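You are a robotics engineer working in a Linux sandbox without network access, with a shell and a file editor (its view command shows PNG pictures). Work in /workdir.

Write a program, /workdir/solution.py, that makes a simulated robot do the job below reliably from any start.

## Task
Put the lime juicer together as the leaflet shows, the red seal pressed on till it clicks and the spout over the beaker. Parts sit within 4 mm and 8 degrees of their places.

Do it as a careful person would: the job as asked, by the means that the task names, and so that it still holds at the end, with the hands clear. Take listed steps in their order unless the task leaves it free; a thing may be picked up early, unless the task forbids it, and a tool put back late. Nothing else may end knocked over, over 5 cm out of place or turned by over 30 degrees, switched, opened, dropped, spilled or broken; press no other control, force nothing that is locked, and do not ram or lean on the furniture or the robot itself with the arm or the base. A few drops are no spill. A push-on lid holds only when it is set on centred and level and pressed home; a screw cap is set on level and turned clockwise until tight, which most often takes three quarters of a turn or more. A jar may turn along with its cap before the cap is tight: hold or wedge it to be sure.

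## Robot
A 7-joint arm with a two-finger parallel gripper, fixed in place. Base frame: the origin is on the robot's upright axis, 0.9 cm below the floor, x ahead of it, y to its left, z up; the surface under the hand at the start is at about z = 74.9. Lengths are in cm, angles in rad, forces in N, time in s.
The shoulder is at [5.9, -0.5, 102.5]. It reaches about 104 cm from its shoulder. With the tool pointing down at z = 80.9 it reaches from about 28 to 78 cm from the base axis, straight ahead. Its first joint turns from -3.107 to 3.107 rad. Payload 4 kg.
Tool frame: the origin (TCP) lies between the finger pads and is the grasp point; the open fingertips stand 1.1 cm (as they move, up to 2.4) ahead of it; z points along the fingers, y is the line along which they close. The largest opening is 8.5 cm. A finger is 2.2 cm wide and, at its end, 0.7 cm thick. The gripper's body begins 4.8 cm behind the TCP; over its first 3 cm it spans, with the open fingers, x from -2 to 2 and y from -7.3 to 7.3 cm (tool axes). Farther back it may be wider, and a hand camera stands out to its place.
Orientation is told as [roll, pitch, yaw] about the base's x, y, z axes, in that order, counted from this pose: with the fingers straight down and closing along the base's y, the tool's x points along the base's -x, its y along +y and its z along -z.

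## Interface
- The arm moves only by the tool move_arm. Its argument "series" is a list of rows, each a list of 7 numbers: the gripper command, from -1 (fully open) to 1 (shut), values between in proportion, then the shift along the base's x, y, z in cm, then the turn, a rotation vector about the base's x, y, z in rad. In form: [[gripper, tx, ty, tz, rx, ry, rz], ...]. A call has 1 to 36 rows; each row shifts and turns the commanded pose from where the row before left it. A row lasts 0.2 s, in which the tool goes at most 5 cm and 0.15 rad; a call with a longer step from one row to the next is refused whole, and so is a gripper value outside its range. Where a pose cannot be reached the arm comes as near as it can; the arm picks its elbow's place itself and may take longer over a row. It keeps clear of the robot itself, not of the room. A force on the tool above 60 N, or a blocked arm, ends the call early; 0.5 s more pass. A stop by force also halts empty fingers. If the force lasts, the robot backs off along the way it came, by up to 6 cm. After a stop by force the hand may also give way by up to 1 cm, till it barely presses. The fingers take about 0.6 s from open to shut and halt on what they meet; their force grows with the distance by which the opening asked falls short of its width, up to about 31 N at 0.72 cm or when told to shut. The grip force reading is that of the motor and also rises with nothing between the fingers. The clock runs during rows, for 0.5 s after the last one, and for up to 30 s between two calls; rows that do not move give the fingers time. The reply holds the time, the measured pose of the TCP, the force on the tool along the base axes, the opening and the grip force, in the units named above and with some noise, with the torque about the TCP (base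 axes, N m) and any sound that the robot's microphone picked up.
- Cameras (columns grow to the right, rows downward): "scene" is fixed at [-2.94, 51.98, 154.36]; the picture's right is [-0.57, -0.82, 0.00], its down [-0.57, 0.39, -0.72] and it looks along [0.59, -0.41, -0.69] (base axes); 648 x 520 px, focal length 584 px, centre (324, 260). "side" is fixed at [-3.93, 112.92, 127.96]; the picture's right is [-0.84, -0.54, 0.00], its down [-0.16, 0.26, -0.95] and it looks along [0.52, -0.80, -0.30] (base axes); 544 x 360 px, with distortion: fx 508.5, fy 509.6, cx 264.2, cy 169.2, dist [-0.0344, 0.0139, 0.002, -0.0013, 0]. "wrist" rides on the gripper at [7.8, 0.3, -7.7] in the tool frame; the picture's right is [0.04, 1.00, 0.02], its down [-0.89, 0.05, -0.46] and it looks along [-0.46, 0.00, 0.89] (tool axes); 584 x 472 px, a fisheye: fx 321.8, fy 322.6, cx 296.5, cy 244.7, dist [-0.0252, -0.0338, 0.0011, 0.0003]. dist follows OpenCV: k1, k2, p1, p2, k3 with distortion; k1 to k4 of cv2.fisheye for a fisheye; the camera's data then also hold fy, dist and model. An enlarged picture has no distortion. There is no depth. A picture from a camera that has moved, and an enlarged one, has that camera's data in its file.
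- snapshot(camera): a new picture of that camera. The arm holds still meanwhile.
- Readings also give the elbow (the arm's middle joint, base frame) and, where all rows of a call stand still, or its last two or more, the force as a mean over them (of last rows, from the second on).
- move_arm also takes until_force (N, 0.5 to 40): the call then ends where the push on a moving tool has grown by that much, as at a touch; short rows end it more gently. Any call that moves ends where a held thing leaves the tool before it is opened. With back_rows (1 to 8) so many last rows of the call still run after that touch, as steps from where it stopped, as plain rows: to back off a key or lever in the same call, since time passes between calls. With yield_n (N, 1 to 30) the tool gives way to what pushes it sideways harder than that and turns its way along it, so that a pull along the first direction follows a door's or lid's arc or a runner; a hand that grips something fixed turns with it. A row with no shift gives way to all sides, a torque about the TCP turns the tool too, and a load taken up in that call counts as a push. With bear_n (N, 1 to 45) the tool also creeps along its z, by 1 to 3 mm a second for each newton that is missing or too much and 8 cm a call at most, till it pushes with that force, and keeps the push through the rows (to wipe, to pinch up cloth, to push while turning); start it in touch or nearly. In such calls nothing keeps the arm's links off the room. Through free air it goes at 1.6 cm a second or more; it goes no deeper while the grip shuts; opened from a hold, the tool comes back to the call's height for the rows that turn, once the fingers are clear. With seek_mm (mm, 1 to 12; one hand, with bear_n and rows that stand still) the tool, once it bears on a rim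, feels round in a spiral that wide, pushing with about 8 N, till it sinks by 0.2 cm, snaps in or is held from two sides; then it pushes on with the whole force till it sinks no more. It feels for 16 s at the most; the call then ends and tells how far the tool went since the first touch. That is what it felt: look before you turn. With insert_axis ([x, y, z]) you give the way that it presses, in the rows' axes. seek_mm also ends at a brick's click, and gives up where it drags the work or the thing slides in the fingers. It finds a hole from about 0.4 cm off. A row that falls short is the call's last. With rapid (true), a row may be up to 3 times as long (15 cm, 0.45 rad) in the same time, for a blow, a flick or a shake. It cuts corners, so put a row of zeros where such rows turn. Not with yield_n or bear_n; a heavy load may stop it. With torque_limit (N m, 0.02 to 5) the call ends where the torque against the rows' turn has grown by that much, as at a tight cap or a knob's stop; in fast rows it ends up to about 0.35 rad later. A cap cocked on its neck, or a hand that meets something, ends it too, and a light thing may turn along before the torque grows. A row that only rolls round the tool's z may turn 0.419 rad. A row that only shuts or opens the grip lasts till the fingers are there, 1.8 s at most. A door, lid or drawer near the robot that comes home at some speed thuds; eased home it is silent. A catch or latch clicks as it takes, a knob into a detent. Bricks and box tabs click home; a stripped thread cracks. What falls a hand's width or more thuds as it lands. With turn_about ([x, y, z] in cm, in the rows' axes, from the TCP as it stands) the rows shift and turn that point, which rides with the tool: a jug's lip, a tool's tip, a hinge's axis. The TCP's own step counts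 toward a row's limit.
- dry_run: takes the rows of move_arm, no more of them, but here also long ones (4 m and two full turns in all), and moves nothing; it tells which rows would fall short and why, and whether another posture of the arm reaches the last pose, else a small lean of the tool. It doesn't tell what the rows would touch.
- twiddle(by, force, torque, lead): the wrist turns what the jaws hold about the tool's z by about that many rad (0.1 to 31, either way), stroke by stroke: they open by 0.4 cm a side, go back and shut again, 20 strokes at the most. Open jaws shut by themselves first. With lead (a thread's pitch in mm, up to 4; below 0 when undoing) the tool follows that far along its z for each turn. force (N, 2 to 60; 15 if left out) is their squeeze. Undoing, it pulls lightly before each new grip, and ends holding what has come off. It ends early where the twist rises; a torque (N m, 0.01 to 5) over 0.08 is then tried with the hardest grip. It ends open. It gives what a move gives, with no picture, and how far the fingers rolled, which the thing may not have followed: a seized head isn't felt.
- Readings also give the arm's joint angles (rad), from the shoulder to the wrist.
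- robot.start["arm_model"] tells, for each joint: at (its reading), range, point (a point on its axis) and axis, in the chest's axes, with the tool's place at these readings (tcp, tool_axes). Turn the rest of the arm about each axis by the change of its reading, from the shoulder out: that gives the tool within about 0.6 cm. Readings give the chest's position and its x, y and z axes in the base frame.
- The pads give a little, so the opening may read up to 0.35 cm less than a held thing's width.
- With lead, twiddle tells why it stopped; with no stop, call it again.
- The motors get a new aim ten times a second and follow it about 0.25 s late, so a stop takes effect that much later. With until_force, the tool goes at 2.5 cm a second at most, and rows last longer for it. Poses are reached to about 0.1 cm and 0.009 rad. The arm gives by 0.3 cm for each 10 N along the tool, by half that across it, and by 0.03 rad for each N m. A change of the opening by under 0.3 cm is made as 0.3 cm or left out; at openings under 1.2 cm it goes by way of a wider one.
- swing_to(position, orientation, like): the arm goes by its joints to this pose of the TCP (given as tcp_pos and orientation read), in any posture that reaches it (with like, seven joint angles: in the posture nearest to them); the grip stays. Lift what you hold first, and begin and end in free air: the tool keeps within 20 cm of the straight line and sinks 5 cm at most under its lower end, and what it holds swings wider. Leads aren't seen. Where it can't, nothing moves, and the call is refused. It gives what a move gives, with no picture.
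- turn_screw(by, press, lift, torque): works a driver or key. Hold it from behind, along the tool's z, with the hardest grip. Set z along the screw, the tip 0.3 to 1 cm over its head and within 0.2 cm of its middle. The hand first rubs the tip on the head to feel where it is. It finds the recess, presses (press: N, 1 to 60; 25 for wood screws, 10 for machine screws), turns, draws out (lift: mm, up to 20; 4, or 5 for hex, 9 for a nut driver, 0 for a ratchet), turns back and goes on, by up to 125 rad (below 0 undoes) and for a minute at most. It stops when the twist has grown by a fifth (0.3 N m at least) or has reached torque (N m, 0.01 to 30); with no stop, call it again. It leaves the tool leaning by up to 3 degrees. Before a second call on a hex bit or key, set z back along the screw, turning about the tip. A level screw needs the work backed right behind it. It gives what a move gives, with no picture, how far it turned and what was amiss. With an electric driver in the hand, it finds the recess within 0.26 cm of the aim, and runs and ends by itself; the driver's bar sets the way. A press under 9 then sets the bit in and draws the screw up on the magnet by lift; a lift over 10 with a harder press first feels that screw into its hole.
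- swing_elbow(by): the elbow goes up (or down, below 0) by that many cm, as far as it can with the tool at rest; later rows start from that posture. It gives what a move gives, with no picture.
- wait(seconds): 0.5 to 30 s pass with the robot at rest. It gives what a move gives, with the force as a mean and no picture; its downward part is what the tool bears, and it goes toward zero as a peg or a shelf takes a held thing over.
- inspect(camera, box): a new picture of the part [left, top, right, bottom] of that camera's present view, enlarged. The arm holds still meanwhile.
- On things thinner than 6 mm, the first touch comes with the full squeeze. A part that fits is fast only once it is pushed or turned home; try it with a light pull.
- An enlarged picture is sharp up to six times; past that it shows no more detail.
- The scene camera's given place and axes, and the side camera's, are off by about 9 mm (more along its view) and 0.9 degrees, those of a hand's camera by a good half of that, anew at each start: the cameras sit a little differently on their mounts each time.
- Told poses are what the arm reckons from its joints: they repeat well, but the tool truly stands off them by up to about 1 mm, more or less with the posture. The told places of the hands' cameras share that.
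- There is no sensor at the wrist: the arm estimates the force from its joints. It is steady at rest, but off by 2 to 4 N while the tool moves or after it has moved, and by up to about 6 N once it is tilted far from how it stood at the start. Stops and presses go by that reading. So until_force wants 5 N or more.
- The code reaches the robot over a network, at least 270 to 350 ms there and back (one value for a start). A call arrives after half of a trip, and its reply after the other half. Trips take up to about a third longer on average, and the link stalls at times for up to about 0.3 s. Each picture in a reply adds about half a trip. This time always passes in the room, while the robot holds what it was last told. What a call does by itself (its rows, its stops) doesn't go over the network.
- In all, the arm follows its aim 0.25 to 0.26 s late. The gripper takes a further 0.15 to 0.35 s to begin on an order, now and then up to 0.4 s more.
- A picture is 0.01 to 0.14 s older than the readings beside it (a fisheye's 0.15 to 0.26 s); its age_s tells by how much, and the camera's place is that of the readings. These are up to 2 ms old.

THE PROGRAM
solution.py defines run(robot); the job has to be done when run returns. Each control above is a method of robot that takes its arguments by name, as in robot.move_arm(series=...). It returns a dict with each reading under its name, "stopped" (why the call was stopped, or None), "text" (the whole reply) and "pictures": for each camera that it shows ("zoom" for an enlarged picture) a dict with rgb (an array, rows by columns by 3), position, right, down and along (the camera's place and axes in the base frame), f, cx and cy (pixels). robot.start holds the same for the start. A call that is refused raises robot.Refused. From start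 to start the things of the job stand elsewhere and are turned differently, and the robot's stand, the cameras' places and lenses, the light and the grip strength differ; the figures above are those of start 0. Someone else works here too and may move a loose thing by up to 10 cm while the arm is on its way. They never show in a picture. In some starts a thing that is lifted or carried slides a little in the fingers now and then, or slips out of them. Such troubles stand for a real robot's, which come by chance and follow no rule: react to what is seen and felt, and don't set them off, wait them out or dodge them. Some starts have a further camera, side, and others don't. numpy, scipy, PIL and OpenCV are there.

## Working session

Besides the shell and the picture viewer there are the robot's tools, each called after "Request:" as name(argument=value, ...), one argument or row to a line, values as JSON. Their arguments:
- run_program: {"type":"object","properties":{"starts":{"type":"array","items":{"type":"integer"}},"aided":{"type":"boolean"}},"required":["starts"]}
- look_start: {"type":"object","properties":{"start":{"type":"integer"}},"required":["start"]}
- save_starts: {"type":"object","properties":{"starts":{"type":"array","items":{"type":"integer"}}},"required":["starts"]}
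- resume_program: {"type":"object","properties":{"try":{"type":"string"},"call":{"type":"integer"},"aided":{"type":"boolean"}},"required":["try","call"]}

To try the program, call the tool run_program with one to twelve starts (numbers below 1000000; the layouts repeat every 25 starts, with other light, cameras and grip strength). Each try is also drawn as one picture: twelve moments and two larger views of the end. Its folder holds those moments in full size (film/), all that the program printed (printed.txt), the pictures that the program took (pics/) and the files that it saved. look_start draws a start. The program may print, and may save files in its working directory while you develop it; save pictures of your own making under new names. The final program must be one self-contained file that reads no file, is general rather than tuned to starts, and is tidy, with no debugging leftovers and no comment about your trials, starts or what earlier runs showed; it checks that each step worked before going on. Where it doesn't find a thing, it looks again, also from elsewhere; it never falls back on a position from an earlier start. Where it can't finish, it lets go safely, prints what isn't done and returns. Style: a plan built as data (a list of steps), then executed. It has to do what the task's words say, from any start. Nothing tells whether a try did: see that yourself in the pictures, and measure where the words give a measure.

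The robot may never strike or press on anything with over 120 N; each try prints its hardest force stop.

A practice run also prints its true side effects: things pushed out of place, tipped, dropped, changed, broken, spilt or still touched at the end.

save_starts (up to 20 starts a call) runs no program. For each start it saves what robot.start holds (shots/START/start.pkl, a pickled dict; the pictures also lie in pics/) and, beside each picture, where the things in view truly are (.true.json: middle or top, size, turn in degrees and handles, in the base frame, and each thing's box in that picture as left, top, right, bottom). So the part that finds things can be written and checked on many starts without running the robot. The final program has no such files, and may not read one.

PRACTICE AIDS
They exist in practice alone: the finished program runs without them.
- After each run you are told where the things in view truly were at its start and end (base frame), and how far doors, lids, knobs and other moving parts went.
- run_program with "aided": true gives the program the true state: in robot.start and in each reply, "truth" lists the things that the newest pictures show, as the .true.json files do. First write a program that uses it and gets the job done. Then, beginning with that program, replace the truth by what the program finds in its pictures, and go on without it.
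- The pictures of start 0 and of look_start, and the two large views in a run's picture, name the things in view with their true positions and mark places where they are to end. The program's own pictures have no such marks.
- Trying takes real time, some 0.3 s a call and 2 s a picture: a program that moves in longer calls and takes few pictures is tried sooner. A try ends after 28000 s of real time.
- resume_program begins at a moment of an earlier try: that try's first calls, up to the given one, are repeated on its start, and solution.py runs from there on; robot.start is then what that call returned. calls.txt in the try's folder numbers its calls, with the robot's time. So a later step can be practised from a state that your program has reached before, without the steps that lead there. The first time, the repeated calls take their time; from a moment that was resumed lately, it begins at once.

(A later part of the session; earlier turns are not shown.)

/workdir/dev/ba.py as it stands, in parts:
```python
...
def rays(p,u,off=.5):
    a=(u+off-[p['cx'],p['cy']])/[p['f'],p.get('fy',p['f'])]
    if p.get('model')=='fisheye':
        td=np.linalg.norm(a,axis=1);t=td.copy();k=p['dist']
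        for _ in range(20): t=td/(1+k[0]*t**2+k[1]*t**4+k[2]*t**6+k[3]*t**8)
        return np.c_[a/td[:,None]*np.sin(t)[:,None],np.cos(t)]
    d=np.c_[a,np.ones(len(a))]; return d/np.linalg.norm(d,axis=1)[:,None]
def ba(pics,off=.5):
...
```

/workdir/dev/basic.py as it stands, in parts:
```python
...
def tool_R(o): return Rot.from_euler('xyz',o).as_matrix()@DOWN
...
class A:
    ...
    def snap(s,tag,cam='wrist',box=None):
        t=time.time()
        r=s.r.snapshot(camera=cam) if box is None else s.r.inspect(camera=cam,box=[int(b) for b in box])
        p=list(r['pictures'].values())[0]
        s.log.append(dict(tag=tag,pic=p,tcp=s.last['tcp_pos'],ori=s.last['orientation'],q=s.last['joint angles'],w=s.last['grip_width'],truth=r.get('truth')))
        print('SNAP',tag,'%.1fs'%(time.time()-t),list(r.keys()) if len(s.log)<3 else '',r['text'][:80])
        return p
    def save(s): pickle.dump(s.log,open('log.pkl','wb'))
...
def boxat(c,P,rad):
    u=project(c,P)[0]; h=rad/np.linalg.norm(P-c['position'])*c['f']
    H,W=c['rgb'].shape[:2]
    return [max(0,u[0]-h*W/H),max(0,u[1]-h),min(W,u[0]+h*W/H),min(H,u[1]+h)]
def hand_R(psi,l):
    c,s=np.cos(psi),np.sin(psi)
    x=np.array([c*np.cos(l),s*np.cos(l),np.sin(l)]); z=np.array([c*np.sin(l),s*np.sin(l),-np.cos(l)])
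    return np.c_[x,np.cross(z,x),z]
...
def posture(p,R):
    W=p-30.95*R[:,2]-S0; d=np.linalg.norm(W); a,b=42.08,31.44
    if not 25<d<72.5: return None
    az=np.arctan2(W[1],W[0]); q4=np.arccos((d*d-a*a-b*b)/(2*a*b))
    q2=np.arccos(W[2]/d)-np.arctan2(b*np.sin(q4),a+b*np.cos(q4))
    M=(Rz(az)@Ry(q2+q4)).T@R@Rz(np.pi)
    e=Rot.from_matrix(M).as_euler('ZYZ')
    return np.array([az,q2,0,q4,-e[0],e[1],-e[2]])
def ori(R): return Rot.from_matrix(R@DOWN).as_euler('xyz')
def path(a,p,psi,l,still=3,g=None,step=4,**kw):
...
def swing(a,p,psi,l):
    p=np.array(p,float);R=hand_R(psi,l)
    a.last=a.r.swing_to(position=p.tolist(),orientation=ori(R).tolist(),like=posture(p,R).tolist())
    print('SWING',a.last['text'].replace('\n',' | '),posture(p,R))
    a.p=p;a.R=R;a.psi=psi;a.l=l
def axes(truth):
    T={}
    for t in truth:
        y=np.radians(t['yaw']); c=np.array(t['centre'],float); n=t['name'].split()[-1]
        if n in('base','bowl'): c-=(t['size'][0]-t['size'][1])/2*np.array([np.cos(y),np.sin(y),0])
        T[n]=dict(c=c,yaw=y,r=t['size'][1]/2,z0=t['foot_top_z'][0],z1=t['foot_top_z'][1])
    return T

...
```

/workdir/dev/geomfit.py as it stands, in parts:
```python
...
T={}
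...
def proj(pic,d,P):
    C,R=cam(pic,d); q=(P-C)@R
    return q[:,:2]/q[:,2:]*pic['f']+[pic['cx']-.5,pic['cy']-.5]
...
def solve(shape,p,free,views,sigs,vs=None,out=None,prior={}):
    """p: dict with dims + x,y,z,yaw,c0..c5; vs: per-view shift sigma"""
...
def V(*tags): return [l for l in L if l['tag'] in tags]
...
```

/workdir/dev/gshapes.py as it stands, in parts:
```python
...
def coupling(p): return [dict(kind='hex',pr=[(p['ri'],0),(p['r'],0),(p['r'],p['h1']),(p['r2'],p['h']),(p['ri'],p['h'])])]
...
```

View /tmp/a.png

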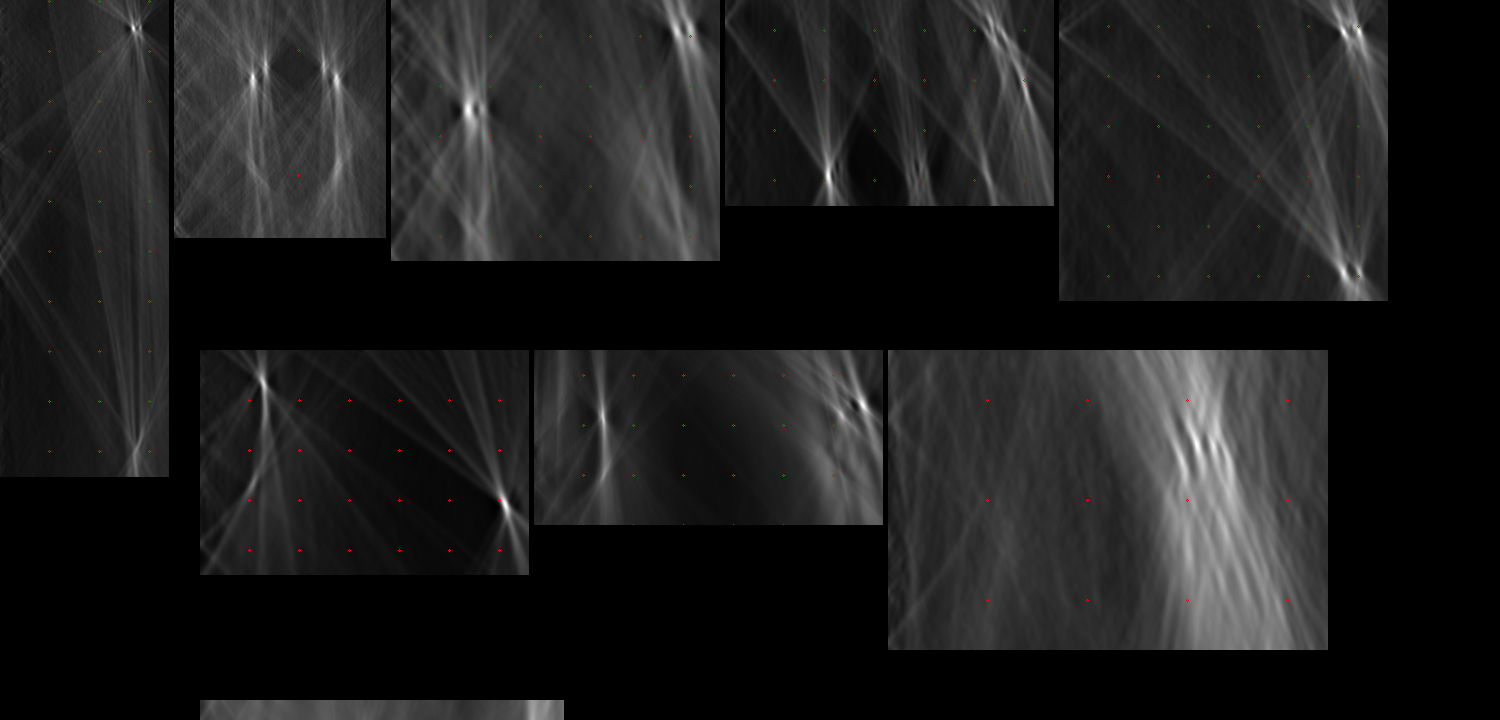

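```bash
cd /workdir && cat > /tmp/g4.py <<'E'
import sys; sys.path.insert(0,'/workdir/dev')
from gshapes import *
Ps=pickle.load(open('/tmp/ps.pkl','rb'))
def go(n,f,d,free=None,pose=('x','y'),sig=(3,2,2,1.5,1.5,1,1),out=None,views=None):
    p=dict(Ps[n]);p.update(d);print(n,end=' ');return solve(f,p,list(pose)+list(d if free is None else free),views or V(n+'z'),sig,vs=.02,out=out)
go('coupling',coupling,dict(ri=.55,r=1,h1=3,r2=.85,h=3.21),pose=('x','y','yaw'))
def cone(p): return [dict(pr=[(0,0),(p['r'],0),(p['r0'],.5),(p['r1'],1),(p['r15'],1.5),(p['r2'],2),(p['r3'],3),(p['r4'],4),(p['r5'],4.5),(0,4.5)],smooth=(2,3,4,5,6,7))]
go('cone',cone,dict(r=2.8,r0=2.8,r1=2.75,r15=2.65,r2=2.5,r3=2.05,r4=1.25,r5=.5),out=('/tmp/o1.png',[0]))
def bowl(p): return [dict(pr=[(1.56,0),(6.02,0),(6.02,4.14),(5.94,4.22),(5.8,4.22),(5.72,4.14),(5.72,p['f']),(1.85,p['f']),(1.85,2.56),(1.56,2.56)]),
   dict(kind='box',at=(p['e']+6)/2,st=(p['e']-6)/2-p['w'],pr=[(0,p['z0']),(p['w'],p['z0']),(p['w'],p['z1']),(0,p['z1'])])]+[
   dict(kind='box',at=(p['e']+6)/2,aty=s*(p['w']-p['t']),st=(p['e']-6)/2-p['t'],pr=[(0,p['z1']),(p['t'],p['z1']),(p['t'],p['z2']),(0,p['z2'])]) for s in(1,-1)]
go('bowl',bowl,dict(f=.3,e=9.44,w=1.0,t=.11,z0=.25,z1=.45,z2=1.35),pose=('x','y','yaw'),out=('/tmp/o2.png',[0]))
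def sieve(p): return [dict(pr=[(p['hole'],0),(p['r'],0),(p['r'],p['z1']),(p['rf'],p['z1']),(p['rf'],p['z2']),(p['r'],p['z2']),(p['r'],p['h1']),(p['r2'],3.11),(p['ri'],3.11),(p['ri'],p['f']),(p['hole'],p['f'])])]
go('sieve',sieve,dict(hole=2.1,z1=1.7,rf=6.03,z2=2.0,r=5.58,h1=2.9,r2=5.47,ri=5.28,f=.2),out=('/tmp/o3.png',[0]))
def lid(p): return [dict(pr=[(0,0),(5.55,0),(5.55,p['z1']),(p['r'],p['z1']),(p['r'],p['z2']),(p['k1'],p['z3']),(p['k1'],p['z4']),(p['k2'],p['z4']),(p['k2'],p['h']),(0,p['h'])])]
go('lid',lid,dict(z1=.7,r=6.13,z2=.95,k1=1.1,z3=1.3,z4=2.6,k2=1.3,h=3.42),out=('/tmp/o4.png',[2]))
p=pickle.load(open('/tmp/pb.pkl','rb')); p.update(zip(C,c0)); p['z']=73.6; Ps['base']={k:v for k,v in p.items() if k[0]!='v'}
go('base',base,dict(fr=6.83,fh=1.35,br=6.6,deck=12.05,bo=1.4,boh=13.2,ri=6.18,rh=13.4,gap=.19,sh=.5,s1=16.36,st=.33,s2=16.66,te=14.05,tw=3.8,th=.8,ra=10.25,r0=2.96,r1=3.41,rz=1.45),pose=('x','y','yaw'),views=V('basez','trayz','shaftz'),out=('/tmp/o5.png',[5,8]))
a=[cv2.imread(f'/tmp/o{k}.png') for k in range(1,6)]
cv2.imwrite('/tmp/a.png',np.vstack([np.hstack(a[:3]),np.hstack(a[3:])]))
E
time python3 /tmp/g4.py
```

```text
coupling inl 0.75 {'x': 49.201, 'y': 18.261, 'yaw': -2.11, 'ri': 0.536, 'r': 1.008, 'h1': 2.96, 'r2': 0.855, 'h': 3.167} vmax 0.010
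cone inl 0.62 {'x': 34.236, 'y': -10.23, 'r': 2.802, 'r0': 2.817, 'r1': 2.81, 'r15': 2.667, 'r2': 2.507, 'r3': 2.156, 'r4': 1.254, 'r5': 0.512} vmax 0.002
bowl inl 0.76 {'x': 62.545, 'y': 19.491, 'yaw': 3.019, 'f': 0.413, 'e': 9.39, 'w': 0.947, 't': 0.111, 'z0': 0.198, 'z1': 0.442, 'z2': 1.318} vmax 0.002
sieve inl 0.83 {'x': 64.3, 'y': -29.584, 'hole': 2.101, 'z1': 1.832, 'rf': 6.013, 'z2': 1.832, 'r': 5.559, 'h1': 2.971, 'r2': 5.455, 'ri': 5.346, 'f': 0.02} vmax 0.006
lid inl 0.95 {'x': 38.056, 'y': 42.582, 'z1': 0.621, 'r': 6.112, 'z2': 0.92, 'k1': 1.085, 'z3': 1.358, 'z4': 2.555, 'k2': 1.289, 'h': 3.328} vmax 0.004
base inl 0.81 {'x': 56.952, 'y': 5.678, 'yaw': -1.773, 'fr': 6.82, 'fh': 1.322, 'br': 6.581, 'deck': 11.997, 'bo': 1.401, 'boh': 13.112, 'ri': 6.165, 'rh': 13.397, 'gap': 0.188, 'sh': 0.506, 's1': 16.314, 'st': 0.332, 's2': 16.613, 'te': 14.037, 'tw': 3.814, 'th': 0.789, 'ra': 10.223, 'r0': 2.956, 'r1': 3.418, 'rz': 1.489} vmax 0.017
real	0m19.916s
user	0m22.922s
sys	0m0.372s
```

View /tmp/a.png

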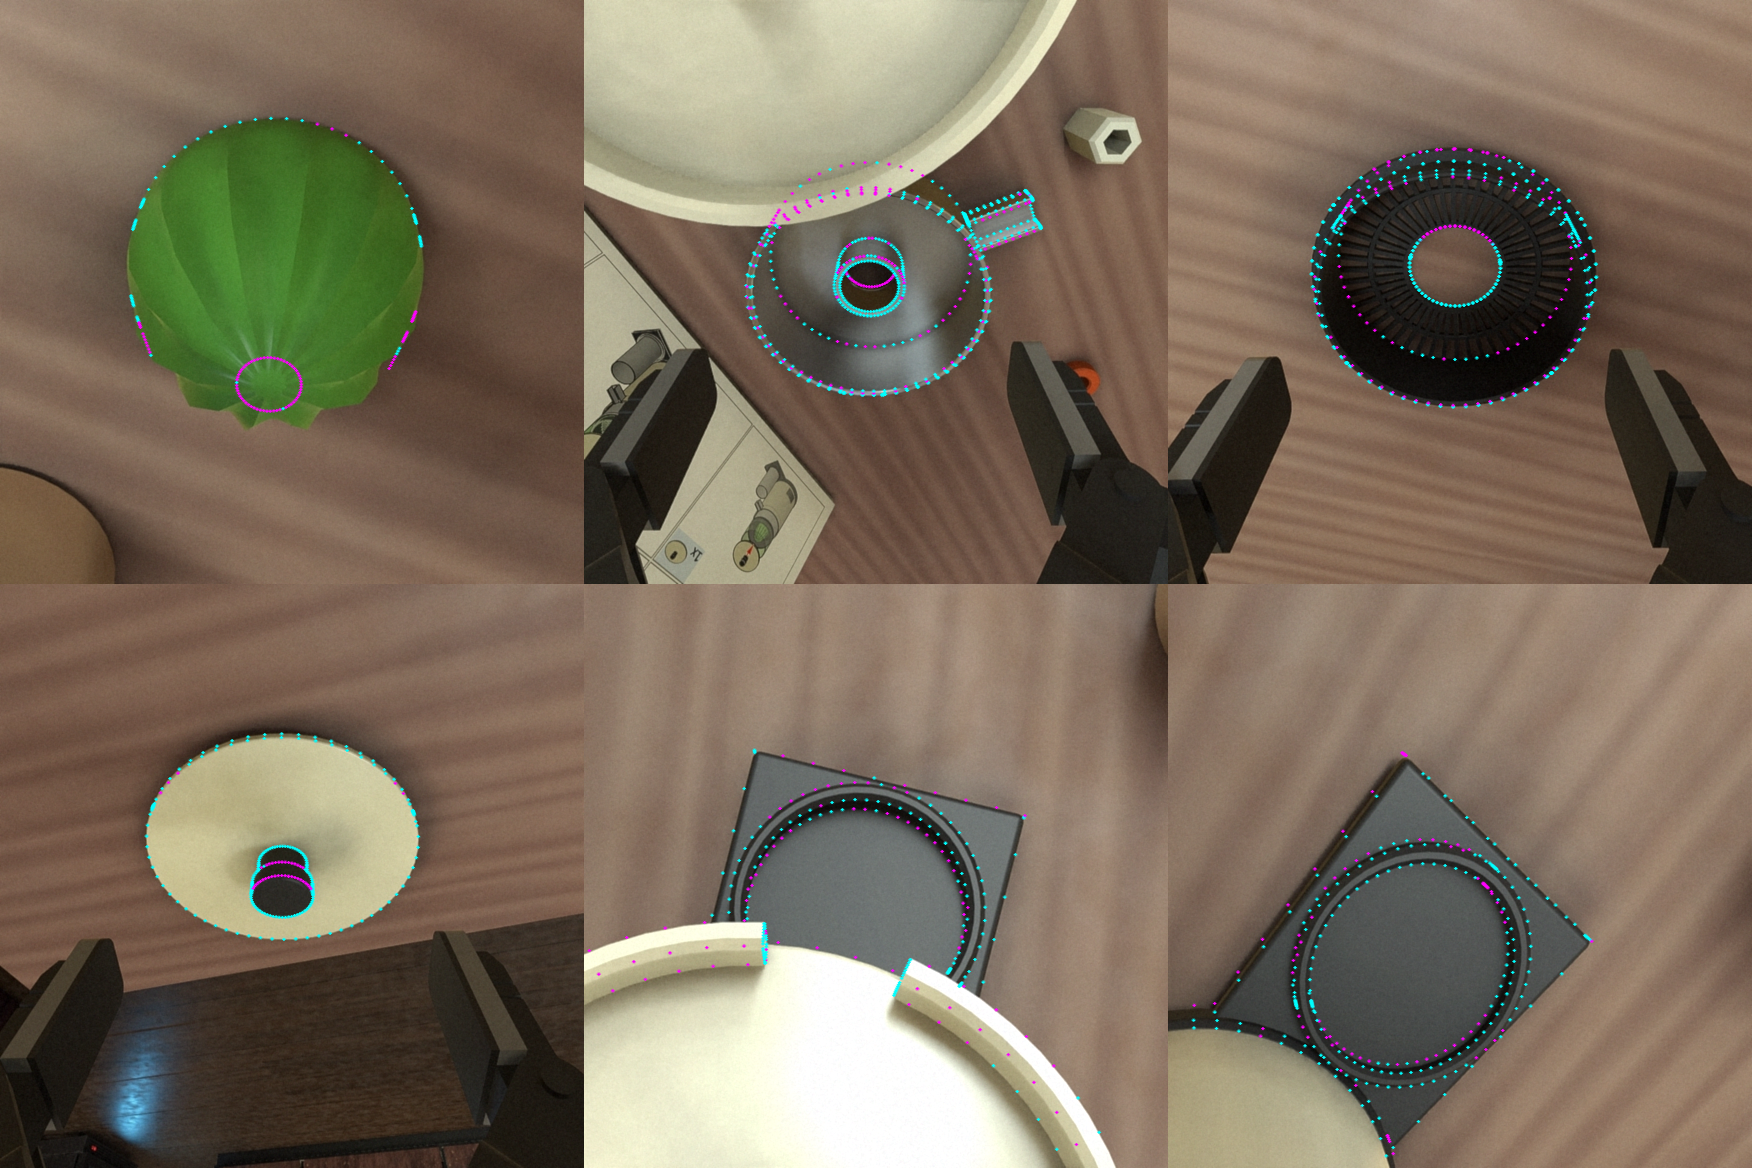

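```bash
cd /workdir
cat > solution.py <<'E'
import sys; sys.path.insert(0,'/workdir/dev')
from basic import *
def tip(w): return 1.1+np.sqrt(5.749**2-(w/2-.57)**2)-4.4
def run(robot):
    a=A(robot); T=axes(robot.start['truth']); sc=robot.start['pictures']['side']
    H=np.array([45,8,101.]); d=sc['position']-H; az=np.arctan2(d[1],d[0]); el=np.arctan2(d[2],np.hypot(*d[:2]))
    print(az,el)
    swing(a,H,az,el)
    def shot(tag,c,r): a.snap(tag,'side',boxat(sc,c,r))
    for g in (-1,0,.8):
        path(a,H-[0,0,2],az,el,g=g,still=7); shot('hand',a.p-a.R[:,2]*6,10); a.snap('handw')
    path(a,H-[0,0,2],az-np.pi/2,0,g=-1,still=7); shot('hand',a.p-a.R[:,2]*8,13)
    for n,w,zt,off in [('cone',5.6,.15,0),('coupling',2,1.5,0),('lid',2.6,1.8,0),('sieve',.25,2.1,5.42),('bowl',3.7,.7,0),('guard',.3,3,5.87)]:
        t=T[n]; c=t['c'].copy(); psi=np.arctan2(c[1],c[0]-6)
        if n in('coupling','cone'): psi=t['yaw']+np.pi/2+np.round((psi-t['yaw']-np.pi/2)/(np.pi/3))*np.pi/3
        if n=='cone': psi-=2*np.pi/3
        c+=hand_R(psi,0)[:,1]*off; c[2]=t['z0']+zt+tip(w); g=1-2*min(8.5,w+1.5)/8.5
        print(n,psi,t['yaw'])
        path(a,[*c[:2],99],psi,0,g=g); a.last=robot.swing_to(position=a.p.tolist(),orientation=ori(a.R).tolist(),like=posture(a.p,a.R).tolist()); print('SW',a.last['joint angles'],a.last['clock'])
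        path(a,c+[0,0,3],psi,0); path(a,c,psi,0,until_force=10); path(a,c,psi,0,g=1,still=7); print('closed')
        path(a,c+[0,0,4],psi,0); pic=a.snap(n+'held'); a.snap(n+'heldz',box=[100,60,484,440])
        path(a,[*c[:2],101],psi,0,still=0); path(a,H,az,0,still=0); path(a,H+[0,14,0],az,1.25)
        shot(n+'under',a.p+a.R[:,2]*2.5-off*a.R[:,1],t['r']*1.1+2)
        path(a,H,az,0,still=0); path(a,[*c[:2],101],psi,0,still=0); path(a,c+[0,0,1],psi,0); path(a,c,psi,0,until_force=8); path(a,a.p,psi,0,g=g,still=6);path(a,[*c[:2],99],psi,0,still=0)
        a.save()
E
```

```text
(no output)
```

Request:
run_program(
  starts=[11],
  aided=true,
)

```text
start 11: the program ran to its end; ended at 283 s after 120 calls; force stops 0; side effects: none; picture: runs/007_start11/film.png
truly, at the start (base frame, cm): juicer base middle [56.2, 2.1, 81.9], turned -102.0 degrees; juice beaker middle [44.1, -13.6, 77.8], turned 91.0 degrees; juice bowl middle [60.8, 19.7, 75.7], turned 173.0 degrees; pulp sieve middle [64.3, -29.6, 75.1], turned -38.0 degrees; drive coupling middle [49.2, 18.2, 75.2], turned -121.0 degrees; reamer cone middle [34.2, -10.3, 75.8], turned 37.0 degrees; splash guard middle [37.0, -31.5, 76.1], turned 75.0 degrees; juicer lid middle [38.1, 42.5, 75.3], turned 129.0 degrees; shaft seal middle [55.2, 33.4, 74.0], turned -55.0 degrees
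truly, at the end (base frame, cm): juicer base middle [56.2, 2.1, 81.9], turned -102.0 degrees; juice beaker middle [44.1, -13.6, 77.8], turned 91.0 degrees; juice bowl middle [60.9, 19.6, 75.7], turned 173.0 degrees; pulp sieve middle [64.3, -29.8, 75.1], turned -39.0 degrees; drive coupling middle [49.3, 18.3, 75.2], turned -121.0 degrees; reamer cone middle [34.2, -10.2, 75.8], turned 38.0 degrees; splash guard middle [36.9, -31.5, 76.1], turned 75.0 degrees; juicer lid middle [38.1, 42.5, 75.3], turned 129.0 degrees; shaft seal middle [55.2, 33.4, 74.0], turned -55.0 degrees
7] w 1.76 0.1 []
P [ 32.8 -35.6  79. ] err [0.1  0.04 0.05] [-0.005 -0.005 -0.002] q [-0.92  0.67  0.01  1.85 -0.02  0.62  0.14] [-0.93  0.67  0.    1.84 -0.    0.63  0.13] F [0.29, -0.14, 2.27] w 1.76 0.1 []
P [ 32.8 -35.6  79. ] err [ 0.    0.01 -0.01] [ 0.002  0.001 -0.002] q [-0.92  0.67  0.01  1.84 -0.02  0.63  0.15] [-0.93  0.67  0.    1.84 -0.    0.63  0.13] F [0.01, 0.44, 3.21] w 0.36 90.8 []
closed
P [ 32.8 -35.6  83. ] err [-0.03 -0.03 -0.02] [ 0.004 -0.001 -0.002] q [-0.92  0.6   0.01  1.81 -0.02  0.74  0.15] [-0.93  0.59  0.    1.81  0.    0.73  0.13] F [-1.26, -1.4, 0.22] w 0.36 91.1 []
SNAP guardheld 1.1s  taken
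SNAP guardheldz 1.1s  1.06 times; it has an f, cx and cy of its own
P [ 32.8 -35.6 101. ] err [0.02 0.02 0.05] [-0.006 -0.003  0.006] q [-0.91  0.35  0.03  1.54 -0.01  1.24  0.15] [-0.93  0.36  0.    1.53  0.    1.25  0.13] F [-1.1, -1.6, 0.7] w 0.36 90.8 []
P [ 45.   8. 101.] err [ 0.02  0.08 -0.01] [-0.004 -0.002  0.   ] q [-0.34  0.34 -0.73  1.67  0.24  1.23  1.56] [ 0.2   0.25  0.    1.69 -0.    1.2   1.8 ] F [-2.2, -2.3, 0.9] w 0.36 91.0 []
P [ 45.  22. 101.] err [ 0.08 -0.03 -0.03] [-0.006  0.003 -0.003] q [-0.61  1.01 -0.96  1.56 -0.44  1.27  2.  ] [-0.09  0.76  0.    1.59 -0.98  1.68  2.47] F [2.8, -3.02, 2.08] w 0.36 91.2 []
SNAP guardunder 0.6s  6.72 times; it has an f, cx and cy of its own
P [ 45.   8. 101.] err [-0.03  0.   -0.02] [ 0.003 -0.003  0.003] q [-0.34  0.33 -0.72  1.67  0.23  1.22  1.57] [ 0.2   0.25  0.    1.69 -0.    1.2   1.8 ] F [-3.6, 0.5, 0.7] w 0.36 90.8 []
P [ 32.8 -35.6 101. ] err [-0.12 -0.15 -0.06] [0.001 0.001 0.001] q [-0.91  0.36  0.03  1.53 -0.01  1.25  0.15] [-0.93  0.36  0.    1.53  0.    1.25  0.13] F [-0.3, 0.3, -0.4] w 0.36 91.1 []
P [ 32.8 -35.6  80. ] err [0.01 0.08 0.09] [ 0.001 -0.006 -0.004] q [-0.91  0.65  0.03  1.84 -0.04  0.65  0.17] [-0.93  0.65  0.    1.84  0.    0.65  0.13] F [-0.82, -0.76, 0.06] w 0.36 90.8 []
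P [ 32.8 -35.6  79. ] err [ 0.03 -0.   -0.01] [-0.004  0.001  0.005] q [-0.9   0.67  0.04  1.85 -0.04  0.62  0.17] [-0.93  0.67  0.    1.84 -0.    0.63  0.13] F [0.06, -0.95, 0.01] w 0.36 91.1 []
P [ 32.8 -35.6  79. ] err [ 0.03  0.01 -0.01] [-0.001  0.001 -0.004] q [-0.9   0.67  0.04  1.85 -0.04  0.63  0.16] [-0.93  0.67  0.    1.84 -0.    0.63  0.13] F [0.23, -0.41, 0.89] w 1.79 0.0 []
P [ 32.8 -35.6  99. ] err [-0.08  0.01  0.04] [0.    0.    0.001] q [-0.92  0.37  0.02  1.58 -0.01  1.19  0.14] [-0.93  0.37  0.    1.58 -0.    1.19  0.13] F [-1.4, -0.1, 0.3] w 1.79 0.2 []
```

```bash
cd /workdir && grep -B1 closed runs/007_start11/printed.txt | grep -o "F \[.*"; grep -v "\[\]$" runs/007_start11/printed.txt | grep "^P" | grep -o "F \[.*" | head; grep -B1 "^SW " runs/007_start11/printed.txt | cut -c1-120 | head -5; cat > /tmp/a.py <<'E'
import pickle,numpy as np,cv2
L=pickle.load(open('runs/007_start11/log.pkl','rb'))
ims=[l['pic']['rgb'][:,72:472] for l in L if l['tag']=='hand' or l['tag'].endswith('under')]
print([l['w'] for l in L if l['tag']=='hand'])
ims+=[ims[0]*0]*(10-len(ims))
cv2.imwrite('/tmp/a.png',np.vstack([np.hstack(ims[:5]),np.hstack(ims[5:])])[...,::-1])
E
python3 /tmp/a.py
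```

```text
F [-0.83, -0.1, 1.36] w 5.6 93.5 []
F [-1.03, 0.18, 0.69] w 1.99 95.8 []
F [-0.37, -0.46, 2.79] w 2.55 95.7 []
F [-1.98, 0.24, 4.74] w 0.36 90.7 []
F [-0.62, -0.41, 1.63] w 3.67 95.8 []
F [0.01, 0.44, 3.21] w 0.36 90.8 []
P [ 34.2 -10.3  99. ] err [-0.04  0.08  0.03] [0.003 0.003 0.002] q [ 0.22  0.04  0.6   2.02 -0.03  1.09 -1.57] [-0.35  
SW [-0.241, 0.049, 0.122, 2.002, -0.009, 1.094, -1.604] 27.1
--
P [49.2 18.2 99. ] err [ 0.05  0.09 -0.1 ] [0.    0.    0.005] q [ 0.04  0.49 -0.55  1.48  0.26  1.24 -0.12] [0.4  0.43 
SW [0.389, 0.426, -0.014, 1.496, 0.01, 1.22, 0.098] 77.3
[8.51, 4.28, 0.92, 8.51]
```

View /tmp/a.png

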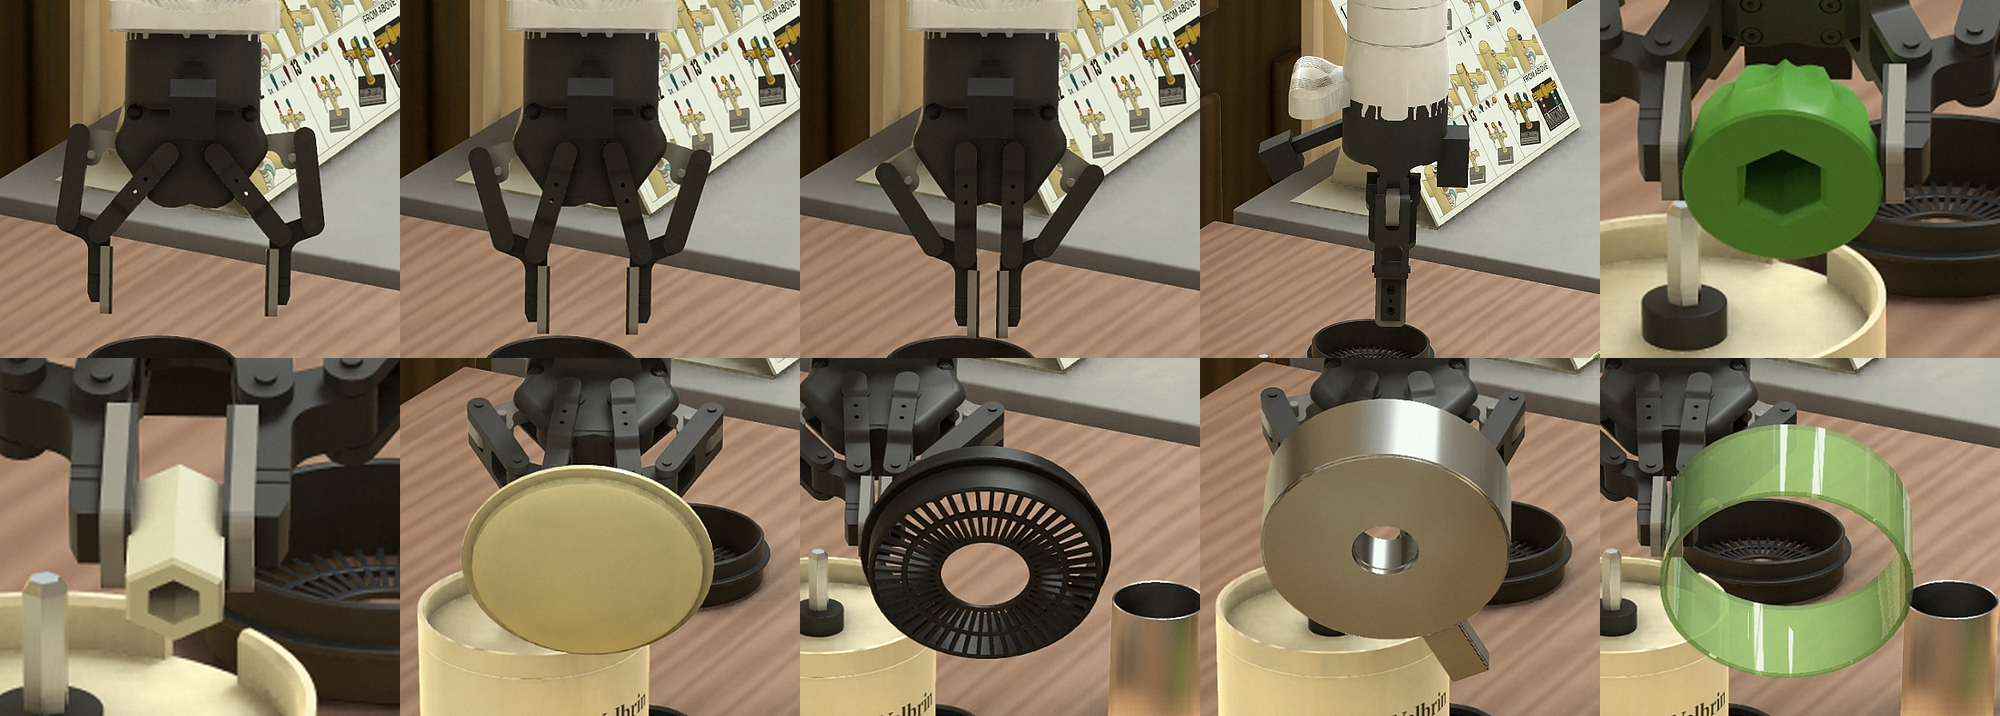

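```bash
cd /workdir
cat > /tmp/g5.py <<'E'
import sys; sys.path.insert(0,'/workdir/dev')
from gshapes import *
from ba import rays
from basic import boxat
from scipy.optimize import least_squares
obs=[];th=np.arange(0,6.28,.04);D=np.c_[np.cos(th),np.sin(th)]
for l in V('conez'):
    im=cv2.GaussianBlur(l['pic']['rgb'].astype(np.float32),(0,0),1); m=(im[...,1]>im[...,0]*1.0).astype(np.uint8)
    c=max(cv2.findContours(m,cv2.RETR_EXTERNAL,1)[0],key=cv2.contourArea)[:,0]; obs.append((l['pic'],(c@D.T).max(0)+.3))
def f(x):
    a=x[2]+np.arange(12)*np.pi/6; pr=x[5:].reshape(-1,2); b=np.arange(0,6.28,.1)
    P=np.vstack([np.c_[r*np.cos(a),r*np.sin(a),z+0*a] for r,z in pr]+[np.c_[x[3]*np.cos(b),x[3]*np.sin(b),z+0*b] for z in(.05,x[4])])+[x[0],x[1],73.56]
    return np.hstack([(proj(p,c0,P)@D.T).max(0)-s for p,s in obs])
for ph in(0,.26):
  for pr in ([2.8,1,2.6,2,2.2,3,1.2,4.1,.4,4.5],[2.8,1.2,2.2,3,1.2,4.1,.4,4.5]):
    r=least_squares(f,[34.236,-10.23,T['cone']['yaw']+ph,2.8,.6]+pr,loss='soft_l1'); print(round(r.cost),np.degrees(r.x[2]-T['cone']['yaw']).round(1),r.x[3:].round(2))
for i,l in enumerate(L[:-1]):
    n=l['tag']
    if n in T and i%9==0:
        t=T[n];c=t['c'].copy()
        if n=='base': c[2]=t['z0']+12
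        b=np.array(boxat(l['pic'],c,max(t['r'],(t['z1']-t['z0'])/2)*1.25+(2 if n=='bowl' else .3))).astype(int);z=L[i+1]['pic']
        r=rays(l['pic'],np.array([[b[0],b[1]],[b[2],b[3]],[b[0],b[3]],[b[2],b[1]]],float),0);r=r[:,:2]/r[:,2:]
        print(b,((r.min(0)+r.max(0))/2).round(3),np.ptp(r,axis=0).round(3),'|',((292-np.array([z['cx'],z['cy']]))/z['f']).round(3),round(584/z['f'],3))
import glob
X=[]
for s in range(40):
    d=pickle.load(open(f'shots/{s}/start.pkl','rb'));p=d['pictures']['wrist'];R=tool_R(d['orientation'])
    X.append([*(p['position']-d['tcp_pos'])@R,*p['along']@R,*p['right']@R])
print(np.min(X,0).round(2),np.max(X,0).round(2))
E
python3 /tmp/g5.py
```

```text
374 0.0 [2.8  1.1  2.83 0.94 2.64 1.97 2.22 2.91 1.43 3.88 0.4  4.5 ]
499 0.1 [2.8  1.13 2.82 1.13 2.32 2.77 1.47 3.85 0.4  4.5 ]
374 30.0 [2.8  1.1  2.83 0.94 2.64 1.97 2.22 2.91 1.43 3.88 0.4  4.5 ]
497 0.1 [2.8  1.16 2.83 0.95 2.33 2.75 1.5  3.81 0.4  4.5 ]
[ 61  91 507 452] [0.001 0.192] [2.248 1.712] | [0.002 0.192] 2.248
[172 182 395 363] [-0.002  0.103] [0.763 0.609] | [-0.001  0.103] 0.763
[110 132 456 411] [-0.005  0.128] [1.378 1.076] | [-0.004  0.128] 1.377
[119 139 449 405] [0.001 0.124] [1.281 1.001] | [0.001 0.125] 1.281
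[193 198 371 342] [-0.007  0.089] [0.587 0.47 ] | [-0.007  0.089] 0.587
[120 139 449 404] [0.003 0.122] [1.274 0.996] | [0.003 0.122] 1.274
[ 7.57 -0.61 -8.05 -0.51 -0.07  0.86 -0.12  0.99 -0.09] [ 8.64  0.62 -7.41 -0.36  0.07  0.93  0.08  1.    0.09]
```

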